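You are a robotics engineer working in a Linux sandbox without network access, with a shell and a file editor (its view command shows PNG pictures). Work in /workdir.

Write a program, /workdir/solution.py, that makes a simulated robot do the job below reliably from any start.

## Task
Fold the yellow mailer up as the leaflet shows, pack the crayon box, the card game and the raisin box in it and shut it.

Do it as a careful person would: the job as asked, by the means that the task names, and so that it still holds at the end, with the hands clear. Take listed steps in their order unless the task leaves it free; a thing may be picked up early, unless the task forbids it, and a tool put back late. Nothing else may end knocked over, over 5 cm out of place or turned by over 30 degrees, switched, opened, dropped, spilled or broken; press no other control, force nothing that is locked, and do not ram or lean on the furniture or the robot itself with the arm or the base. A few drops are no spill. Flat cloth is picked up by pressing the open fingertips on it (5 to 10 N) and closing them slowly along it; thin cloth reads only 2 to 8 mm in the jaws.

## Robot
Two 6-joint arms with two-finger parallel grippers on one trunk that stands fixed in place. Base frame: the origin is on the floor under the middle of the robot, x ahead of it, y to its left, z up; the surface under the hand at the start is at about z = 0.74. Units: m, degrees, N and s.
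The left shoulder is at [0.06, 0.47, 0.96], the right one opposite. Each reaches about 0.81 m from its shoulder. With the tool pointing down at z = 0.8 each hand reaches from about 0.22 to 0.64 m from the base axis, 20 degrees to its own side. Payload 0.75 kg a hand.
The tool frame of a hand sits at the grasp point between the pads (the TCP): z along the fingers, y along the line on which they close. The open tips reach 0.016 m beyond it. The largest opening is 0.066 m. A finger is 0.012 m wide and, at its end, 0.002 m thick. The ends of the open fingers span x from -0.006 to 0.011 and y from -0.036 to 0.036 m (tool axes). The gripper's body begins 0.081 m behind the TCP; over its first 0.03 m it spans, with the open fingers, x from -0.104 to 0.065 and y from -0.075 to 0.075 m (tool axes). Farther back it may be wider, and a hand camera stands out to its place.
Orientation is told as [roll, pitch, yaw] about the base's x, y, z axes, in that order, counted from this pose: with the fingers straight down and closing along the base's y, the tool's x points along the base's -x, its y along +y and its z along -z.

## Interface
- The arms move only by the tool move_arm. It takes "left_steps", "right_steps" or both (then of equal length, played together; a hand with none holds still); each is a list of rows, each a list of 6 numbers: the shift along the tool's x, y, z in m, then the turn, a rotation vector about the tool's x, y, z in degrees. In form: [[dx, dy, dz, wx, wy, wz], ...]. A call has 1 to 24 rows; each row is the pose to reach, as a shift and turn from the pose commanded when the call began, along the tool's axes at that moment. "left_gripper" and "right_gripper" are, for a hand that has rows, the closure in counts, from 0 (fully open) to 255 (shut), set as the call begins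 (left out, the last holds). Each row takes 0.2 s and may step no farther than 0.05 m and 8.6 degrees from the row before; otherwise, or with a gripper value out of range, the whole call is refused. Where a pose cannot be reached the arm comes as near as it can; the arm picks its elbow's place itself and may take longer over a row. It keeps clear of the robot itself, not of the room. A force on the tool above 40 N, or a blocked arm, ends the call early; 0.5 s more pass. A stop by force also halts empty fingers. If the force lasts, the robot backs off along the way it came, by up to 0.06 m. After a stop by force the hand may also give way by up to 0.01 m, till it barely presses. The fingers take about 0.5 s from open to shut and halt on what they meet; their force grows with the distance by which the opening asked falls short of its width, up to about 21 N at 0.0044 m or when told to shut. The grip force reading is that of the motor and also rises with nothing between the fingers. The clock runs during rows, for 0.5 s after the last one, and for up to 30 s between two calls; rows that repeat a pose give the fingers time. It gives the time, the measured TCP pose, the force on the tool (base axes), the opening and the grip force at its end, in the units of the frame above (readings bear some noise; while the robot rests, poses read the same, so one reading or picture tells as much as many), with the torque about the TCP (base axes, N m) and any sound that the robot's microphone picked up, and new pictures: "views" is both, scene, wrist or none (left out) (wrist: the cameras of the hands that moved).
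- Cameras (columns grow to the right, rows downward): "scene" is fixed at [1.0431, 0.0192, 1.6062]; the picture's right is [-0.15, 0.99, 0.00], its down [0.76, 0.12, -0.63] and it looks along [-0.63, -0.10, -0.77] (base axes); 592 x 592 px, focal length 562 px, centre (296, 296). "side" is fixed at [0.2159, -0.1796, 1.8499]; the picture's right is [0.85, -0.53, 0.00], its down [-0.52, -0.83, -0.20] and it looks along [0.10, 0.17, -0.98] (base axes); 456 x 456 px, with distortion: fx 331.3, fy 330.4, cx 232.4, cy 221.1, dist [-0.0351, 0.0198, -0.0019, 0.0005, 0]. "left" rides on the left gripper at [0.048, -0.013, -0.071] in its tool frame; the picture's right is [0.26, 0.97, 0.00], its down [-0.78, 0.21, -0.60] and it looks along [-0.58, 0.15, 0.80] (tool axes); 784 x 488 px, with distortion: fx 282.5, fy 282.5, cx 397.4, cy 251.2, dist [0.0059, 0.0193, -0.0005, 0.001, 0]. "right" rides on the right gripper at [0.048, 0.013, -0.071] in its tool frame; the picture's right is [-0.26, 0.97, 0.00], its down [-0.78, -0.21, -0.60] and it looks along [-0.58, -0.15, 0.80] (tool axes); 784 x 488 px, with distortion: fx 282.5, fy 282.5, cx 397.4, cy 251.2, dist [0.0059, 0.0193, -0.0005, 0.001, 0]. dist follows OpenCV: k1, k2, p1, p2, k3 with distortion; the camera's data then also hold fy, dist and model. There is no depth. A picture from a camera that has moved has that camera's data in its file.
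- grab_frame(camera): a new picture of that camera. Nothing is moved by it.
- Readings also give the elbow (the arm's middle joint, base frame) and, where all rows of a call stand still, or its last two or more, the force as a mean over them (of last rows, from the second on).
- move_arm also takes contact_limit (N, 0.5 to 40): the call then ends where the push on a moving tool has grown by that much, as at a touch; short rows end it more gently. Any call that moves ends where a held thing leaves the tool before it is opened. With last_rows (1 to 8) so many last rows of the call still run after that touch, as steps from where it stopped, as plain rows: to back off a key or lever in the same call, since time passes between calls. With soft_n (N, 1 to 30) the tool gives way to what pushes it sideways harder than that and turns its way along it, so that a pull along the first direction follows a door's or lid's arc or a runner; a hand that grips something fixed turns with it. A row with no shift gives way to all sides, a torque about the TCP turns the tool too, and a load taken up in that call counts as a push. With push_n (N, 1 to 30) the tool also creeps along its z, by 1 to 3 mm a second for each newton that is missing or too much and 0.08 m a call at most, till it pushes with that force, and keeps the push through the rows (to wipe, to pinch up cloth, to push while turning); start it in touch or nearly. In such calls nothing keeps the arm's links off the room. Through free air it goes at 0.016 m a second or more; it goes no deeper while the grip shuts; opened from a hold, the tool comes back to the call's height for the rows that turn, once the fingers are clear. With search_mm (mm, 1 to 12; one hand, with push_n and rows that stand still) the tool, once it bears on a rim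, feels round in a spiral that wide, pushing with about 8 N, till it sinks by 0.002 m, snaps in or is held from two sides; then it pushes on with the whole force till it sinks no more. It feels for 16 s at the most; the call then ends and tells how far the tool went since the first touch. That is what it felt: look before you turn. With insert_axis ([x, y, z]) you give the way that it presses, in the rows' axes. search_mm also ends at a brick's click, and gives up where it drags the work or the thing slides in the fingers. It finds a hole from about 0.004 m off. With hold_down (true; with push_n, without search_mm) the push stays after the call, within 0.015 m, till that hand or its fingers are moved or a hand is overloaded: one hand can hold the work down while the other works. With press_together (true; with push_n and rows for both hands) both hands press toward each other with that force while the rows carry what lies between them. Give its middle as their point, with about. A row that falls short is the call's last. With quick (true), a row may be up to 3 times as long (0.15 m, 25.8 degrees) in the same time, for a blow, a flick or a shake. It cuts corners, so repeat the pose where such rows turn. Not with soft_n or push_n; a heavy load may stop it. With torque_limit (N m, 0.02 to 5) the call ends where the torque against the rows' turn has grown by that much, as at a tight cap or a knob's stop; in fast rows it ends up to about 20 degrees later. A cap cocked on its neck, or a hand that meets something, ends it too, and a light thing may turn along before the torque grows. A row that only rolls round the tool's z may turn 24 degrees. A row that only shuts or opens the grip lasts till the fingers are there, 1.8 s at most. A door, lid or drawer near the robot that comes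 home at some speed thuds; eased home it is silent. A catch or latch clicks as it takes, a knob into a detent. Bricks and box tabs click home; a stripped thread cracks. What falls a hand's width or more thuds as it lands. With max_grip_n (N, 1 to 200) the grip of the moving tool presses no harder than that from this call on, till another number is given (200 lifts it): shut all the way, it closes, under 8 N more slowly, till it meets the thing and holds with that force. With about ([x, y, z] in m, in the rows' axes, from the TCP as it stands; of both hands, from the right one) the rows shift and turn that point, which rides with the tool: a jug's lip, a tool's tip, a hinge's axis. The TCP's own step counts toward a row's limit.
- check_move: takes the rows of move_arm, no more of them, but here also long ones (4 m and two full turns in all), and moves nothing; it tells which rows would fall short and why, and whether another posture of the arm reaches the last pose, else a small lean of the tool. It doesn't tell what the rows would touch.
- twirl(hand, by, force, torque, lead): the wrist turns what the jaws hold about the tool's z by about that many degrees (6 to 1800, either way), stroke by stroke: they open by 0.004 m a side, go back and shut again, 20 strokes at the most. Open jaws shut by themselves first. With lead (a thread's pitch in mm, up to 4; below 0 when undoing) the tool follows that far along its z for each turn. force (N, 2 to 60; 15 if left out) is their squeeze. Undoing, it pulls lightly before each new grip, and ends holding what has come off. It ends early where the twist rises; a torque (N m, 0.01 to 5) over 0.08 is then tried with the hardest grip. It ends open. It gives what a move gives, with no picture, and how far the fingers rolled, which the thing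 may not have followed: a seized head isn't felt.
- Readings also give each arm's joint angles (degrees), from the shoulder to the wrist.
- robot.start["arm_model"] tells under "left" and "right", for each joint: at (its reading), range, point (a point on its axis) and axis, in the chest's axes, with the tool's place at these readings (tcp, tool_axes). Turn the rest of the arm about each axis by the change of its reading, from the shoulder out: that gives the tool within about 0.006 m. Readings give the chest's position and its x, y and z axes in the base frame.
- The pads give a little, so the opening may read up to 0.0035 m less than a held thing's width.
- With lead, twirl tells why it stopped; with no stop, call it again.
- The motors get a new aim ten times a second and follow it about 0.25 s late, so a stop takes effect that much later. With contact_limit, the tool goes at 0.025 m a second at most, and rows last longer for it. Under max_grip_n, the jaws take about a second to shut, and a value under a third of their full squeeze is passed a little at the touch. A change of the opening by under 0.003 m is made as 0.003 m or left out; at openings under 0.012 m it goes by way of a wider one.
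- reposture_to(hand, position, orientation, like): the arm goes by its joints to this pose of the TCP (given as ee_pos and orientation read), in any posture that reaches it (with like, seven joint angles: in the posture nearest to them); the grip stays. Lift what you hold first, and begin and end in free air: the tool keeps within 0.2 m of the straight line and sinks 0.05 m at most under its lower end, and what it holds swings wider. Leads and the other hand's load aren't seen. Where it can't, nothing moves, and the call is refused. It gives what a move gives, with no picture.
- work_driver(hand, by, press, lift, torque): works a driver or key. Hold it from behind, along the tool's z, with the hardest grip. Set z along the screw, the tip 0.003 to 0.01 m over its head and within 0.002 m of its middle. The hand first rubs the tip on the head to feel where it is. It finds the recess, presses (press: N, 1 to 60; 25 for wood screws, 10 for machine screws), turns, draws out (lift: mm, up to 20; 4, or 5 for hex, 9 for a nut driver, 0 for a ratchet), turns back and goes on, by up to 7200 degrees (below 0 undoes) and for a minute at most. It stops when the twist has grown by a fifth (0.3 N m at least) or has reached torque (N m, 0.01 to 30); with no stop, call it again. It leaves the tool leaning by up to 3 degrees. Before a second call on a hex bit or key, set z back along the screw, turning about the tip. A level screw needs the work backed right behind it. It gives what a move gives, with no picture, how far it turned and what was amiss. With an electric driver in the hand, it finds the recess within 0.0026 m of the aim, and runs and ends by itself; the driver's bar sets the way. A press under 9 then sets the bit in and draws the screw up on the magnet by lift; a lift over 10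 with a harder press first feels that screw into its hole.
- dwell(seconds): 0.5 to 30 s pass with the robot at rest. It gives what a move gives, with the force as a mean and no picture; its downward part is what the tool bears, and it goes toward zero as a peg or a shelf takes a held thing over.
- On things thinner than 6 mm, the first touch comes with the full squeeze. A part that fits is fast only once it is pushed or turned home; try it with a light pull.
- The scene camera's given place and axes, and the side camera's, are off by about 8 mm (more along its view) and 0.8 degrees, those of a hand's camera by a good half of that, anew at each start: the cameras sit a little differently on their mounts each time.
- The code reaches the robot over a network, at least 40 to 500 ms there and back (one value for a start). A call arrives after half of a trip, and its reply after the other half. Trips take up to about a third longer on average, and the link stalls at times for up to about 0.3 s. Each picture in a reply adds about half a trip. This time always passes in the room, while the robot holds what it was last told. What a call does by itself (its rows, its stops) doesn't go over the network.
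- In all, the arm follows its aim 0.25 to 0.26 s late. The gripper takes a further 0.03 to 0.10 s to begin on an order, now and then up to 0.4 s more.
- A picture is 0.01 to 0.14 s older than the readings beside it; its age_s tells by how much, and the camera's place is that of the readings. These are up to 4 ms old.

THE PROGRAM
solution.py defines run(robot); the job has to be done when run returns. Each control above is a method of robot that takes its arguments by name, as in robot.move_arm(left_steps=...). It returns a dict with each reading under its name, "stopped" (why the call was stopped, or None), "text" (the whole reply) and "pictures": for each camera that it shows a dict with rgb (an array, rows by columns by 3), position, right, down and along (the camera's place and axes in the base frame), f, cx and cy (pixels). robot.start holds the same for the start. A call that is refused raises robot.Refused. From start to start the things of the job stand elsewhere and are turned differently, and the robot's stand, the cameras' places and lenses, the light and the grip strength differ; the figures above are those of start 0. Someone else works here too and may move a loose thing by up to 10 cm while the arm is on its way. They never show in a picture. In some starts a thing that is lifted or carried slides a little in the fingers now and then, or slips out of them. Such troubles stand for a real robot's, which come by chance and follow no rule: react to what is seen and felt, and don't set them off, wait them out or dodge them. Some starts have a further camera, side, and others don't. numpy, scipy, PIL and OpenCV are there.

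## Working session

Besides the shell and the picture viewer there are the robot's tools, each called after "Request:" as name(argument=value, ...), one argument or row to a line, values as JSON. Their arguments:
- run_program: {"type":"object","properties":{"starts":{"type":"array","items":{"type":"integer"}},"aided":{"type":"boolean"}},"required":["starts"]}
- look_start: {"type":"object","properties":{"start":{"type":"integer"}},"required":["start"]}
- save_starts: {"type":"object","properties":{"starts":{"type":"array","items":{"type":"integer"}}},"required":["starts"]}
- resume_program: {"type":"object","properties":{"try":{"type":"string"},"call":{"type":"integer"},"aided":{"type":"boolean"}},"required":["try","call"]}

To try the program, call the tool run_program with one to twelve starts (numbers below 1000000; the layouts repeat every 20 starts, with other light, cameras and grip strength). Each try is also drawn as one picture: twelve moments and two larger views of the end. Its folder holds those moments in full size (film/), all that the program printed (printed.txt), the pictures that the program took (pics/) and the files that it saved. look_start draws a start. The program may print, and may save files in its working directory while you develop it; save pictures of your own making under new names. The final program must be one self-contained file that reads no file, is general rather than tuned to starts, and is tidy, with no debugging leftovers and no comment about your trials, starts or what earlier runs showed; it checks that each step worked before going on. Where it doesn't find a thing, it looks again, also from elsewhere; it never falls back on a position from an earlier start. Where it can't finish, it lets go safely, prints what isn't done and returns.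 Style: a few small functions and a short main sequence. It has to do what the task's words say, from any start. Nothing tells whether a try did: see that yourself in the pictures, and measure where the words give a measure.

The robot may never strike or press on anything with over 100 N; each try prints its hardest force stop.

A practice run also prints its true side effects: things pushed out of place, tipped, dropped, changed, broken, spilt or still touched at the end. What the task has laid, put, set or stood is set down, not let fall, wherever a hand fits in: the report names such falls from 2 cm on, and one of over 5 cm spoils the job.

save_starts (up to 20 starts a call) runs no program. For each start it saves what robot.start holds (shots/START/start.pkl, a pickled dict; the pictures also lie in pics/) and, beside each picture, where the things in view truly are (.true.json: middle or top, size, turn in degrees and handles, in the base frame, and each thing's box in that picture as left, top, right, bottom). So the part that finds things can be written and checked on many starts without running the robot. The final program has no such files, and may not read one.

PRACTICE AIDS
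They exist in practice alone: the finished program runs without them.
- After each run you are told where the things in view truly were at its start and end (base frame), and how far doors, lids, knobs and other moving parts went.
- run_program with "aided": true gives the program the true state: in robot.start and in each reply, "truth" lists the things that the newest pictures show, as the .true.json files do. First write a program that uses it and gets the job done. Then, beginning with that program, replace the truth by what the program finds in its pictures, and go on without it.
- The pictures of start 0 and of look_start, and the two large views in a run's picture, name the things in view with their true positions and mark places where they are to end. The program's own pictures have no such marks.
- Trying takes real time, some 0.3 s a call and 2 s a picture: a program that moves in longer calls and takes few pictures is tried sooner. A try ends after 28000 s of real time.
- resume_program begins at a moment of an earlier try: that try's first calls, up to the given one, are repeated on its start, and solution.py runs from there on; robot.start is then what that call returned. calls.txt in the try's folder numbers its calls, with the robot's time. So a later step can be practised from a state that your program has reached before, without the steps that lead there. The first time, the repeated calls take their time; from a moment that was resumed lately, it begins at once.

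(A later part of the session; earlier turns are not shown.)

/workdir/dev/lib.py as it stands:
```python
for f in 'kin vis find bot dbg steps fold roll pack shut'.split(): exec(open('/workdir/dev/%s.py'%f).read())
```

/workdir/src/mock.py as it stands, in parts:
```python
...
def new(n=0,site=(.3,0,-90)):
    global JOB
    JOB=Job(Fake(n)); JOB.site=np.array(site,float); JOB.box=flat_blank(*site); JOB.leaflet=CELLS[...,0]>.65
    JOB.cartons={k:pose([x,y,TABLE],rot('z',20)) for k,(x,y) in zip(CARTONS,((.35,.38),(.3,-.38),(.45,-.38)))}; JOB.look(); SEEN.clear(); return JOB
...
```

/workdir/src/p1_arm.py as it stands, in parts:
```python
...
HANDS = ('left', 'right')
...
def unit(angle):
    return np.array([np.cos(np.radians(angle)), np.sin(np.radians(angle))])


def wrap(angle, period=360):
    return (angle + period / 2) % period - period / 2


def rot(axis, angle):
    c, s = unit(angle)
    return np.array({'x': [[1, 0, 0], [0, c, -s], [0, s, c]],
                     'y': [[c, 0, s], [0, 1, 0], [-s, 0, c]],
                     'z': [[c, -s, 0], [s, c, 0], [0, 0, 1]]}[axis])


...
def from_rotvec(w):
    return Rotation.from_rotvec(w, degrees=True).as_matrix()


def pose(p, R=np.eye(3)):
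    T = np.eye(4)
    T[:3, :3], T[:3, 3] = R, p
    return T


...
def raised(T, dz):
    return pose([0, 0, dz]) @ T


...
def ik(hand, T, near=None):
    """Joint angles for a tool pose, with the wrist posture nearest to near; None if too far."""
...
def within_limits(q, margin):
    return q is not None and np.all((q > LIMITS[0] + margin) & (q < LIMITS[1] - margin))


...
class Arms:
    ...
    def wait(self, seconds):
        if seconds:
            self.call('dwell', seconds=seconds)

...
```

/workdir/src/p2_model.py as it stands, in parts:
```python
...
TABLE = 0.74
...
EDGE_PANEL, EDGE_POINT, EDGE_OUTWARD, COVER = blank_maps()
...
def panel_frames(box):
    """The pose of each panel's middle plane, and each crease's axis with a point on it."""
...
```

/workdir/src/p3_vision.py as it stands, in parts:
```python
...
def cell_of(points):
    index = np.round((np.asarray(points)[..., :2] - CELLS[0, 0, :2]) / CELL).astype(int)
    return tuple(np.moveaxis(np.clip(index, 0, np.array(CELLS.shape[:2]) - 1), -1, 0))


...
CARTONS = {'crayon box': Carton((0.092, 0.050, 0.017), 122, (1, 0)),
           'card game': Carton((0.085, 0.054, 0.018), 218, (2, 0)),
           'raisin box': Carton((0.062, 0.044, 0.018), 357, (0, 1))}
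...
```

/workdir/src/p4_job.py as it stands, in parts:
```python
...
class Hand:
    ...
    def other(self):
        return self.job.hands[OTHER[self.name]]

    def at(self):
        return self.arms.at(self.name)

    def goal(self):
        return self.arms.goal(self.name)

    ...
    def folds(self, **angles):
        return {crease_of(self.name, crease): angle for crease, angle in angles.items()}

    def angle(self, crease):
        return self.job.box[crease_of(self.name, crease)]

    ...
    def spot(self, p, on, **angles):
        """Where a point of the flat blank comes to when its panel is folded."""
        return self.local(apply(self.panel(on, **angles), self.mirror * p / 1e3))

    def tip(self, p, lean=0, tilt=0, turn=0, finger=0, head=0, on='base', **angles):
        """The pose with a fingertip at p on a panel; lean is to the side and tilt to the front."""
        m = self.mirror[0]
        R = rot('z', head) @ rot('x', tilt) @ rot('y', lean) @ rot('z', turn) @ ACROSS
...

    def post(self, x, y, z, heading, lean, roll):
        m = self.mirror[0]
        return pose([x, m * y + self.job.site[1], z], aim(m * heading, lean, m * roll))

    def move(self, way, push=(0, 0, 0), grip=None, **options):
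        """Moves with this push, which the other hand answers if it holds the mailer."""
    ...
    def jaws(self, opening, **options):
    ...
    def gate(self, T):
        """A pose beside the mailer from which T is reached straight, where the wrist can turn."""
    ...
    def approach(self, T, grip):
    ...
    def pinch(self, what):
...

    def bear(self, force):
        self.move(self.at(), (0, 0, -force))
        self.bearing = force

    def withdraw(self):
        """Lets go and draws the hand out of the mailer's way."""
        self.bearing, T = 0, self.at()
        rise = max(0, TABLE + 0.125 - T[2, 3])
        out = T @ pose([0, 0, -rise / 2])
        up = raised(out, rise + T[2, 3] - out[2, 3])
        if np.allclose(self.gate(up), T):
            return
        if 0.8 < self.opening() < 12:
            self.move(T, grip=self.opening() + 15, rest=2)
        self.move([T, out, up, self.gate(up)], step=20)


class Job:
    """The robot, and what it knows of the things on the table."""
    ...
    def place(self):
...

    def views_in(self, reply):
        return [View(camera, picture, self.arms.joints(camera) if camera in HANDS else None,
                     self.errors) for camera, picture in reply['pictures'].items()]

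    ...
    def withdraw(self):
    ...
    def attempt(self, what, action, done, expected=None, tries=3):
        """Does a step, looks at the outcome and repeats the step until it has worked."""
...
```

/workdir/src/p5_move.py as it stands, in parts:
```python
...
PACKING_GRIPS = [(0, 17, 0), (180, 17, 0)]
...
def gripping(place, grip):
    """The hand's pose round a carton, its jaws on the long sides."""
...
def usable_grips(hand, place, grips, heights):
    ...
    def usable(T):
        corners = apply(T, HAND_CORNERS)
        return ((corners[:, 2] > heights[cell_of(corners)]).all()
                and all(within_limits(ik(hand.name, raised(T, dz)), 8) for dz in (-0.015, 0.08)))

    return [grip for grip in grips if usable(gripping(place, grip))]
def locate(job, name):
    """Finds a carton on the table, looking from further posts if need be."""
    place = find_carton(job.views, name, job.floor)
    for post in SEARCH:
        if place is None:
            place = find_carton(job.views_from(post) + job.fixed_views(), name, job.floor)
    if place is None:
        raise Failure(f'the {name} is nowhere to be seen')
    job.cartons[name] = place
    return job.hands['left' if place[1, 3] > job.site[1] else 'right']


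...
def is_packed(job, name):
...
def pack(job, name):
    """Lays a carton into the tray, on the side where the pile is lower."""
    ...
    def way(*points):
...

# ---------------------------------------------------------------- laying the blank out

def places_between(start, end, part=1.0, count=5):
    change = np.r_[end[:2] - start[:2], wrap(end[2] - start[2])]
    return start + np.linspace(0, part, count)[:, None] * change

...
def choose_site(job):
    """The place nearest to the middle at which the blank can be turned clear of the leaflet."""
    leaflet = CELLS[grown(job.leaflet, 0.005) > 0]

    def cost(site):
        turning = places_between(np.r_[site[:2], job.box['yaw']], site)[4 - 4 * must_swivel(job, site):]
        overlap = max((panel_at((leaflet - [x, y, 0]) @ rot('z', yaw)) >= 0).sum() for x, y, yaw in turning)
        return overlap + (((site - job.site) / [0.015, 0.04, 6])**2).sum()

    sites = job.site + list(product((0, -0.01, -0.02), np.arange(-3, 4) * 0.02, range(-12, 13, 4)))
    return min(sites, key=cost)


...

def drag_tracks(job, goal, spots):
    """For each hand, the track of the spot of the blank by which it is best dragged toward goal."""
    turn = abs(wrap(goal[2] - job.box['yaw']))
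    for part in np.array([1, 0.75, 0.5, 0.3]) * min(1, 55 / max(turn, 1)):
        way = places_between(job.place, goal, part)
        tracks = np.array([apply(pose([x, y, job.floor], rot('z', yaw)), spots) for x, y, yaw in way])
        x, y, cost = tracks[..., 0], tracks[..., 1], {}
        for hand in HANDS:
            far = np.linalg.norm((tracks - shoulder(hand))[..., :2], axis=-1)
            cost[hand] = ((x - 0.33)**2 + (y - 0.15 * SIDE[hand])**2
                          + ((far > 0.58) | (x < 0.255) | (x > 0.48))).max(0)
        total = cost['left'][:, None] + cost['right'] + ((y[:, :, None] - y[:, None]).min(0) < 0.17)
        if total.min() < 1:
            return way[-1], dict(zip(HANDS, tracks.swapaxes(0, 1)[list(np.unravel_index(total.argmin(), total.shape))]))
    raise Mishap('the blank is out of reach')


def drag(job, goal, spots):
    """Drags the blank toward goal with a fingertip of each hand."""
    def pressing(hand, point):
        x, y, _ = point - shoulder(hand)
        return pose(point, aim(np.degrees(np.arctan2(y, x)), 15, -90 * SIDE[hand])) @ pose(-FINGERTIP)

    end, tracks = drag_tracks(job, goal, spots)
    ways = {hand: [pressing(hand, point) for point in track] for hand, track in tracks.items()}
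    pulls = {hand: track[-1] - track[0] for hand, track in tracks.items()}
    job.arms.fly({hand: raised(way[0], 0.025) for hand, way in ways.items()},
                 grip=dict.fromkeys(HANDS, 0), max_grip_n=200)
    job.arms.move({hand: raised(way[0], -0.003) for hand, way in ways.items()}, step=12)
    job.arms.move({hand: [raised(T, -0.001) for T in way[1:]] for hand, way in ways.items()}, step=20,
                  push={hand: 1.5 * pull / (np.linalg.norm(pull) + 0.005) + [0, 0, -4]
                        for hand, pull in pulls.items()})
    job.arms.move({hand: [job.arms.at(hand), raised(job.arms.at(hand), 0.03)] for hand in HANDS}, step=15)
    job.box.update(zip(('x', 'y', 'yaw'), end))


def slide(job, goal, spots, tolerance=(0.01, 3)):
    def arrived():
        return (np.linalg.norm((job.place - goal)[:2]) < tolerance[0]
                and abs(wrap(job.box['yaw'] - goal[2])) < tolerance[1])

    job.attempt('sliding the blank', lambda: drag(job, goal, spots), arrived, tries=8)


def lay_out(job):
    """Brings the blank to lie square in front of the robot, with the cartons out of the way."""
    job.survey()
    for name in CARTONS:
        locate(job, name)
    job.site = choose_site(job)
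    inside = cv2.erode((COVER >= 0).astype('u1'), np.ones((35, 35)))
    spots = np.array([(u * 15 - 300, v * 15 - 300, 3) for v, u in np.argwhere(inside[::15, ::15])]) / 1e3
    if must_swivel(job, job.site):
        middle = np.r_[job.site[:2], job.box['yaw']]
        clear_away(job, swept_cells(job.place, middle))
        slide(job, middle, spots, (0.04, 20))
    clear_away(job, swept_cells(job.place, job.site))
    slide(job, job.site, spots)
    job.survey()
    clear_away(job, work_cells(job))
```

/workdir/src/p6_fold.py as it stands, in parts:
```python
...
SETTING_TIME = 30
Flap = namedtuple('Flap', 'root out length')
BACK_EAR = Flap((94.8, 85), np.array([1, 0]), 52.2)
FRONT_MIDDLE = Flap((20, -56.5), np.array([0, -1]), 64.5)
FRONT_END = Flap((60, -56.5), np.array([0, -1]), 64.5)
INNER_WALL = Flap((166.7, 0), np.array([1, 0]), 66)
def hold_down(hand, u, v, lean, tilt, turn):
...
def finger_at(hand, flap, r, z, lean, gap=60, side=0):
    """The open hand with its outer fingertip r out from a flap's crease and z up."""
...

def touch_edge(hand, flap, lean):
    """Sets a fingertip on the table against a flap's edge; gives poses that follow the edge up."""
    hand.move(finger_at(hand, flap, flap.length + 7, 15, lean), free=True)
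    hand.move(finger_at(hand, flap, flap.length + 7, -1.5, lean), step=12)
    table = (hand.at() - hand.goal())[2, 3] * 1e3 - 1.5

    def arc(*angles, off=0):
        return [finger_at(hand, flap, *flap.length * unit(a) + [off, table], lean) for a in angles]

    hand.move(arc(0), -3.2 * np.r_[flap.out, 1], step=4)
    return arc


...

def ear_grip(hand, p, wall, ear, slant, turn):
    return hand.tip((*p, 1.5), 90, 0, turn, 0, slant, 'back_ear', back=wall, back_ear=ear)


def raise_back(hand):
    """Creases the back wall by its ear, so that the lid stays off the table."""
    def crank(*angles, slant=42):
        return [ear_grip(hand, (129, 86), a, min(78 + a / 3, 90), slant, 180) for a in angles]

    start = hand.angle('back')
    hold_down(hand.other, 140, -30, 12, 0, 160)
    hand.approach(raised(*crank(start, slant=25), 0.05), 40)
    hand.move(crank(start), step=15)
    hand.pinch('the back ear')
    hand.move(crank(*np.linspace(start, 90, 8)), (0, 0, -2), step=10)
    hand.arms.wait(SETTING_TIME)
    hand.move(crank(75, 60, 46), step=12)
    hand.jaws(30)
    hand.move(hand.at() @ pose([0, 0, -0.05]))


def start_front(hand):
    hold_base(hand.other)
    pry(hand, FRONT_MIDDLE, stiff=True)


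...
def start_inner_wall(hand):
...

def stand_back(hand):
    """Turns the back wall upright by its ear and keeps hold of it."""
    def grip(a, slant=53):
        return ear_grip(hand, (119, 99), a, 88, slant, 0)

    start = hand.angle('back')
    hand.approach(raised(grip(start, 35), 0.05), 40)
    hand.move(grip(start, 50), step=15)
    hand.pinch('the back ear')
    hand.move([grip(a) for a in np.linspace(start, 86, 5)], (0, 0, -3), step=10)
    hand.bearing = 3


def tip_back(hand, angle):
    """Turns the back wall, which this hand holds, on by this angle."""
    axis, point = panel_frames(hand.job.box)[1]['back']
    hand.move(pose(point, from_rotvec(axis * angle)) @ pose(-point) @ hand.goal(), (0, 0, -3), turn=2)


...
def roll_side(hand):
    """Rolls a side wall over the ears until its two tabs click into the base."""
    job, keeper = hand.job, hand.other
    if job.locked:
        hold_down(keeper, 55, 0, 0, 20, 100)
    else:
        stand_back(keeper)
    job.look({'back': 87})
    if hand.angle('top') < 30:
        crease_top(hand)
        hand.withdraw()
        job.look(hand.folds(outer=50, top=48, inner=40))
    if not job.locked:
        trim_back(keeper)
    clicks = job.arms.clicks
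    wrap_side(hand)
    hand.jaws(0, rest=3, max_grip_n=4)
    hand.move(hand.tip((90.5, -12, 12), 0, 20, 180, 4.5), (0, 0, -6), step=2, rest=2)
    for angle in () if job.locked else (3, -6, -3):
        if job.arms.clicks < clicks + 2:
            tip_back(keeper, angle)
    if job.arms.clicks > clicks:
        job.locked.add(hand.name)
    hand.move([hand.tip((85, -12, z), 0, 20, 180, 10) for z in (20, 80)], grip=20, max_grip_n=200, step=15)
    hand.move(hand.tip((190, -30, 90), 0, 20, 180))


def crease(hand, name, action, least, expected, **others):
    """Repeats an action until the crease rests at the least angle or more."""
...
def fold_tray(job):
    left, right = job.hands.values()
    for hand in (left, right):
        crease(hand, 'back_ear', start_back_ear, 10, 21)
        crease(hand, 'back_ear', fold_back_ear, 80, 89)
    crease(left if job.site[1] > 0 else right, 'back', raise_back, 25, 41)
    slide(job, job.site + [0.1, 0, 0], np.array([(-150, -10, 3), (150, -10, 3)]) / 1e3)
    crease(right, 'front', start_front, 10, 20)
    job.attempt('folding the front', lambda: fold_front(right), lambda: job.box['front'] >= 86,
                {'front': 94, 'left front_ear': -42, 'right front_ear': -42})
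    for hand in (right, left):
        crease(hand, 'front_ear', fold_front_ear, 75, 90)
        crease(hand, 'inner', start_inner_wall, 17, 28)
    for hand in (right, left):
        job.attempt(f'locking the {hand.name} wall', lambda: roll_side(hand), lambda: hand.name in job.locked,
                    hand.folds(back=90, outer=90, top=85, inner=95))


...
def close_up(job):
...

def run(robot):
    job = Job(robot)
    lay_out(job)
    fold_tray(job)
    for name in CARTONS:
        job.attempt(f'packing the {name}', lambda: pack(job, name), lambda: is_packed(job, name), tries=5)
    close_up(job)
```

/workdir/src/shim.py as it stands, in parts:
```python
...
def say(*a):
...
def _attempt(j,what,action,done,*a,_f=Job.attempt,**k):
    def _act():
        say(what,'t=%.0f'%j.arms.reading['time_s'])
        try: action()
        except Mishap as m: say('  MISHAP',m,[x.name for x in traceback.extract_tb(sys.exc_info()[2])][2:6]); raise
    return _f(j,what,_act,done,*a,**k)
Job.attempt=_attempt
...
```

```bash
cd /workdir/src
cat > ed.py <<'E'
import re
def sub(f,a,b,n=1):
    f='/workdir/src/'+f; s=open(f).read(); assert s.count(a)>=1,('missing',a); assert n!=1 or s.count(a)==1,('many',a); open(f,'w').write(s.replace(a,b))
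def fn(f,name,new):
    """replace a top-level function or a method"""
    f='/workdir/src/'+f; s=open(f).read(); m=re.search(r'^( *)def %s\(.*\n(?:(?:\1 .*)?\n)*'%name,s,re.M); assert m,name
    tail=m.group(0)[len(m.group(0).rstrip('\n')):]
    open(f,'w').write(s[:m.start()]+(new.strip('\n')+tail if new else '')+s[m.end():])
E
python - <<'E'
from ed import *
F='p6_fold.py'
sub(F,'''FRONT_MIDDLE = Flap((20, -56.5), np.array([0, -1]), 64.5)
''','''FRONT_EAR = Flap((94.8, -85), np.array([1, 0]), 52.2)
FRONT_CORNER = Flap((110, -56.5), np.array([0, -1]), 62)
''')
fn(F,'touch_edge','')
fn(F,'pry','''
def pry(hand, flap, top=48, lean=8, force=4.8):
    """Starts a flat flap: a fingertip on the table presses against its edge and rises."""
    def arc(*angles, off=0):
        return [finger_at(hand, flap, *flap.length * unit(a) + [off, table], lean) for a in angles]

    table, inward = -1.5, -np.r_[flap.out, 0]
    hand.approach(finger_at(hand, flap, flap.length + 7, 100, 18), 60)
    hand.move(finger_at(hand, flap, flap.length + 7, 15, lean), free=True)
    hand.move(arc(0, off=7), step=12)
    table += (hand.at() - hand.goal())[2, 3] * 1e3
    hand.move(arc(0), force * inward + [0, 0, -3.5], step=4)
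    hand.move(arc(5, 10), force * inward + [0, 0, 0.8], step=4)
    hand.move(arc(17, 24), 3.2 * inward, step=4)
    hand.move(arc(*np.arange(top, 30, -12)[::-1]), 2 * inward, step=15)
    hand.move(arc(top, off=flap.length * (unit(top / 2) - unit(top))[0] + 14), step=15)
''')
fn(F,'ear_grip','''
def crank_back(job, spot, slant, turn, end):
    """Turns the back wall up by both its ears, pinched at this spot, and keeps hold of them."""
    def grip(hand, a, slant=slant):
        return hand.tip((*spot, 1.5), 90, 0, turn, 0, slant, 'back_ear', back=a, back_ear=88)

    start = job.box['back']
    over = max(start, np.degrees(np.arctan2(spot[1] - 56.5, spot[0] - 94.8)))
    for hand in job.hands.values():
        hand.approach(raised(grip(hand, start, slant - 18), 0.05), 40)
        hand.move(grip(hand, start), step=15)
        hand.pinch('a back ear')
    # Pushing down helps only once the pinched spot has come over the crease.
    for angles, push in (((start, over), 1.5), ((over, end), -3)):
        job.arms.move({name: [grip(hand, a) for a in np.linspace(*angles, 5)]
                       for name, hand in job.hands.items()},
                      push=dict.fromkeys(HANDS, (0, 0, push)), step=10)
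''')
fn(F,'raise_back','''
def raise_back(job):
    """Creases the back wall so far that the lid stays off the table."""
    crank_back(job, (129, 86), 42, 180, 90)
    job.arms.wait(SETTING_TIME)
    job.arms.move({name: [about_back(hand, a) for a in (-15, -30, -44)]
                   for name, hand in job.hands.items()}, step=12)
    for hand in job.hands.values():
        hand.release()


def about_back(hand, angle):
    """The hand's pose, turned on about the back wall's crease."""
    axis, point = panel_frames(hand.job.box)[1]['back']
    return pose(point, from_rotvec(axis * angle)) @ pose(-point) @ hand.goal()
''')
fn(F,'start_front','''
def start_front_ear(hand):
    hold_down(hand.other, 35, -45, 22, 0, 100)
    pry(hand, FRONT_EAR, 40)


def start_front(hand):
    """Starts the stiff front wall from under the root of its started ear."""
    hold_down(hand.other, -50, 5, 25, 0, 100)
    pry(hand, FRONT_CORNER, 52, 17, 3.8)
''')
fn(F,'stand_back','''
def stand_back(hand):
    """Turns the back wall upright; this hand keeps hold of it."""
    crank_back(hand.job, (119, 99), 53, 0, 86)
    hand.bearing = 3
    hand.other.release()
    hand.other.withdraw()
''')
fn(F,'tip_back','''
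def tip_back(hand, angle):
    hand.move(about_back(hand, angle), (0, 0, -3), turn=2)
''')
sub(F,'''    crease(left if job.site[1] > 0 else right, 'back', raise_back, 25, 41)
    slide(job, job.site + [0.1, 0, 0], np.array([(-150, -10, 3), (150, -10, 3)]) / 1e3)
''','''    job.attempt('raising the back', lambda: raise_back(job), lambda: job.box['back'] >= 30, {'back': 43})
    slide(job, TRAY_SITE, np.array([(-150, -10, 3), (150, -10, 3)]) / 1e3)
    crease(right, 'front_ear', start_front_ear, 9, 16)
''')
sub(F,'''        crease(hand, 'inner', start_inner_wall, 17, 28)
''','''        job.attempt(f'starting the {hand.name} wall', lambda: start_inner_wall(hand),
                    lambda: hand.angle('top') + hand.angle('inner') >= 15, hand.folds(inner=26))
''')
sub(F,"if hand.angle('top') < 30:","if hand.angle('outer') < 30:")
sub(F,'''def run(robot):
    job = Job(robot)
    lay_out(job)
    fold_tray(job)
    for name in CARTONS:
        job.attempt(f'packing the {name}', lambda: pack(job, name), lambda: is_packed(job, name), tries=5)
    close_up(job)''','''def pack_all(job):
    for name in CARTONS:
        job.attempt(f'packing the {name}', lambda: pack(job, name), lambda: is_packed(job, name),
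                    tries=5)


def run(robot):
    job = Job(robot)
    stages = [('laying the blank out', lay_out), ('folding the tray', fold_tray),
              ('packing the cartons', pack_all), ('shutting the mailer', close_up)]
    for i, (_, stage) in enumerate(stages):
        try:
            stage(job)
        except (Failure, Mishap) as trouble:
            job.withdraw()
            print(f'Stopped, since {trouble}. Not done:', ', '.join(dict(stages[i:])))
            return
    print('The mailer is folded, packed and shut.')''')
F='p4_job.py'
sub(F,"return pose([x, m * y + self.job.site[1], z]","return pose([x, m * y, z]")
sub(F,'''    def bear(self, force):''','''    def release(self):
        self.bearing = 0
        self.jaws(30)
        self.move(self.at() @ pose([0, 0, -0.05]))

    def bear(self, force):''')
sub(F,"if np.allclose(self.gate(up), T):","if np.allclose(self.gate(up), T, atol=0.005) or T[2, 3] > TABLE + 0.22:")
F='p5_move.py'
sub(F,"'left' if place[1, 3] > job.site[1] else","'left' if place[1, 3] > 0 else")
sub(F,"for T in way[1:]] for hand, way in ways.items()}, step=20,","for T in way[1:]] for hand, way in ways.items()}, step=5,")
sub(F,"sites = job.site + list(product((0, -0.01, -0.02), np.arange(-3, 4) * 0.02, range(-12, 13, 4)))","sites = job.site - np.outer(range(6), [0.005, 0, 0])")
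sub(F,"# ---------------------------------------------------------------- laying the blank out\n","# ---------------------------------------------------------------- laying the blank out\n\nTRAY_SITE = np.array([0.40, 0, -90])\n\n")
sub('shim.py',"    return _f(j,what,_act,done,*a,**k)","    try: return _f(j,what,_act,done,*a,**k)\n    except (Failure,Mishap) as e: say('FAILURE',e); raise")
E
python mock.py "(.275,0,-90)"; echo; python mock.py "(.295,0,-93)"
```

```text
raising the back | crank_back<raise_back<_attempt: l.j1=5 r.j1=5 l~plate=0 r~plate=0 | raise_back<_attempt: l~plate=4 r~plate=4
folding the front | pry<start_front<_attempt: hands=18
folding the right front_ear | fold_front_ear<_attempt: hands=17
folding the left front_ear | fold_front_ear<_attempt: hands=17
locking the left wall | wrap_side<roll_side<_attempt: hands=10 | roll_side<_attempt: hands=11
folding the lid | shut_lid<_attempt<close_up: l.jump=-28
[369, 1234.9999999999984]

!! raising the back the left hand cannot reach its place [<FrameSummary file /workdir/src/p6_fold.py, line 97 in raise_back>, <FrameSummary file /workdir/src/p6_fold.py, line 86 in crank_back>]
raising the back | withdraw<_attempt: l.d405~tuck=7
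folding the front | pry<start_front<_attempt: hands=18
folding the right front_ear | fold_front_ear<_attempt: hands=17
folding the left front_ear | fold_front_ear<_attempt: hands=17
locking the left wall | wrap_side<roll_side<_attempt: hands=10 | roll_side<_attempt: hands=11
folding the lid | shut_lid<_attempt<close_up: l.jump=-28
[358, 1178.5999999999988]
```

```bash
cd /workdir/src; python - <<'E'
from ed import *
F='p6_fold.py'
fn(F,'crank_back','''
def crank_back(job, spot, slant, turn, end):
    """Turns the back wall up by both ears, pinched at this spot, and draws it to the tray's site."""
    def grip(hand, a, slant=slant):
        return hand.tip((*spot, 1.5), 90, 0, turn, 0, slant, 'back_ear', back=a,
                        back_ear=min(78 + a / 3, 88))

    def crank(angles, places, push):
        ways = {name: [] for name in HANDS}
        for a, job.place in zip(np.linspace(*angles, 5), places):
            for name, hand in job.hands.items():
                ways[name].append(grip(hand, a))
        job.arms.move(ways, push=dict.fromkeys(HANDS, (0, 0, push)), step=10)

    start = job.box['back']
    for hand in job.hands.values():
        hand.approach(raised(grip(hand, start, slant - 18), 0.05), 40)
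        hand.move(grip(hand, start), step=15)
        hand.pinch('a back ear')
    # Pushing down helps only once the pinched spot has come over the crease.
    over = max(start, np.degrees(np.arctan2(spot[1] - 56.5, spot[0] - 94.8)))
    crank((start, over), [job.place] * 5, 1.5)
    crank((over, end), places_between(job.place, TRAY_SITE), -2)
''')
sub(F,"crank_back(job, (129, 86), 42, 180, 90)","crank_back(job, (129, 86), 35, 180, 90)")
sub(F,"    slide(job, TRAY_SITE, np.array([(-150, -10, 3), (150, -10, 3)]) / 1e3)\n","")
sub(F,"    hand.bearing = 3\n","    tip_back(hand, 0)\n")
sub(F,"    hand.move(about_back(hand, angle), (0, 0, -3), turn=2)\n","    hand.move(about_back(hand, angle), (0, 0, -4), turn=2)\n    hand.bearing = 4\n")
F='p4_job.py'
sub(F,'''    def views_in(''','''    @place.setter
    def place(self, place):
        self.box.update(zip(('x', 'y', 'yaw'), place))

    def views_in(''')
F='p5_move.py'
sub(F,"job.box.update(zip(('x', 'y', 'yaw'), end))","job.place = end")
sub(F,", spots)",")",0); sub(F,", spots, ",", ",0)
sub(F,"rot('z', yaw))) for x, y, yaw in way])","rot('z', yaw)), spots) for x, y, yaw in way])")
sub(F,'''    inside = cv2.erode((COVER >= 0).astype('u1'), np.ones((35, 35)))
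    spots = np.array([(u * 15 - 300, v * 15 - 300, 3) for v, u in np.argwhere(inside[::15, ::15])]) / 1e3
''','')
sub(F,'''    turn = abs(wrap(goal[2] - job.box['yaw']))
''','''    inside = cv2.erode((COVER.T >= 0).astype('u1'), np.ones((35, 35)))[::15, ::15]
    spots = np.array([(u * 15 - 300, v * 15 - 300, 3) for u, v in np.argwhere(inside)]) / 1e3
    turn = abs(wrap(goal[2] - job.box['yaw']))
''')
E
python mock.py "(.275,0,-90)"; echo; python mock.py "(.31,0.01,-87)" | head -2;  python mock.py "(.31,0.01,-93)" | head -2; python mocklay.py | grep '!!'; ./mk dbg
```

```text
folding the front | pry<start_front<_attempt: hands=18
folding the right front_ear | fold_front_ear<_attempt: hands=17
folding the left front_ear | fold_front_ear<_attempt: hands=17
locking the left wall | wrap_side<roll_side<_attempt: hands=10 | roll_side<_attempt: hands=11
folding the lid | shut_lid<_attempt<close_up: l.jump=-28
[363, 1209.1999999999985]

raising the back | crank_back<raise_back<_attempt: r.j1=4 | crank<crank_back<raise_back: r.j1=4
folding the front | pry<start_front<_attempt: hands=18
raising the back | crank_back<raise_back<_attempt: l.j1=8 | crank<crank_back<raise_back: l.j1=8
folding the front | pry<start_front<_attempt: hands=18
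19 [0.3, 0.0, -90.0] card blan rais !!pack the left wrist would flip over
```

```bash
cd /workdir/src; cat > t.py <<'E'
exec(open('lib.py').read())
place=pose([.319,.377,TABLE],rot('z',-26))
for g in PACKING_GRIPS:
    for dz in (0,.04,.08): print(g,ik('left',raised(gripping(place,g),dz)))
E
python t.py; sed -i 's/except Mishap as m: LOG.append(.!!pack %s.%m)/except Mishap as m: LOG.append("!!pack %s %s"%(m,[(x.name,x.lineno) for x in __import__("traceback").extract_tb(sys.exc_info()[2])][1:5]))/' mocklay.py; python mocklay.py | grep '!!'
```

```text
(0, 17, 0) [-17.8  12.5 150.7 -91.8   2.4 -80.3]
(0, 17, 0) [ -17.8    1.9  150.2  -12.3   11.3 -160.1]
(0, 17, 0) [ -17.8   -7.4  148.3   -6.3   22.4 -166.4]
(180, 17, 0) [-21.   24.9 123.    2.   49.    3.5]
(180, 17, 0) [-21.   18.4 122.6   1.8  55.9   3.8]
(180, 17, 0) [-21.   12.5 121.2   1.7  63.2   4.1]
19 [0.3, 0.0, -90.0] card blan rais !!pack the left wrist would flip over [('pack', 171), ('carry', 90), ('pick_up', 76), ('move', 68)]
```

```bash
cd /workdir/src; python - <<'E'
from ed import *
sub('p5_move.py','''        return ((corners[:, 2] > heights[cell_of(corners)]).all()
                and all(within_limits(ik(hand.name, raised(T, dz)), 8) for dz in (-0.015, 0.08)))
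''','''        postures = [ik(hand.name, raised(T, dz)) for dz in (-0.015, 0.08)]
        return ((corners[:, 2] > heights[cell_of(corners)]).all()
                and all(within_limits(q, 8) and q[4] > 18 for q in postures))
''')
E
python mocklay.py | grep '!!'; ./mk dbg
```

```text
(no output)
```

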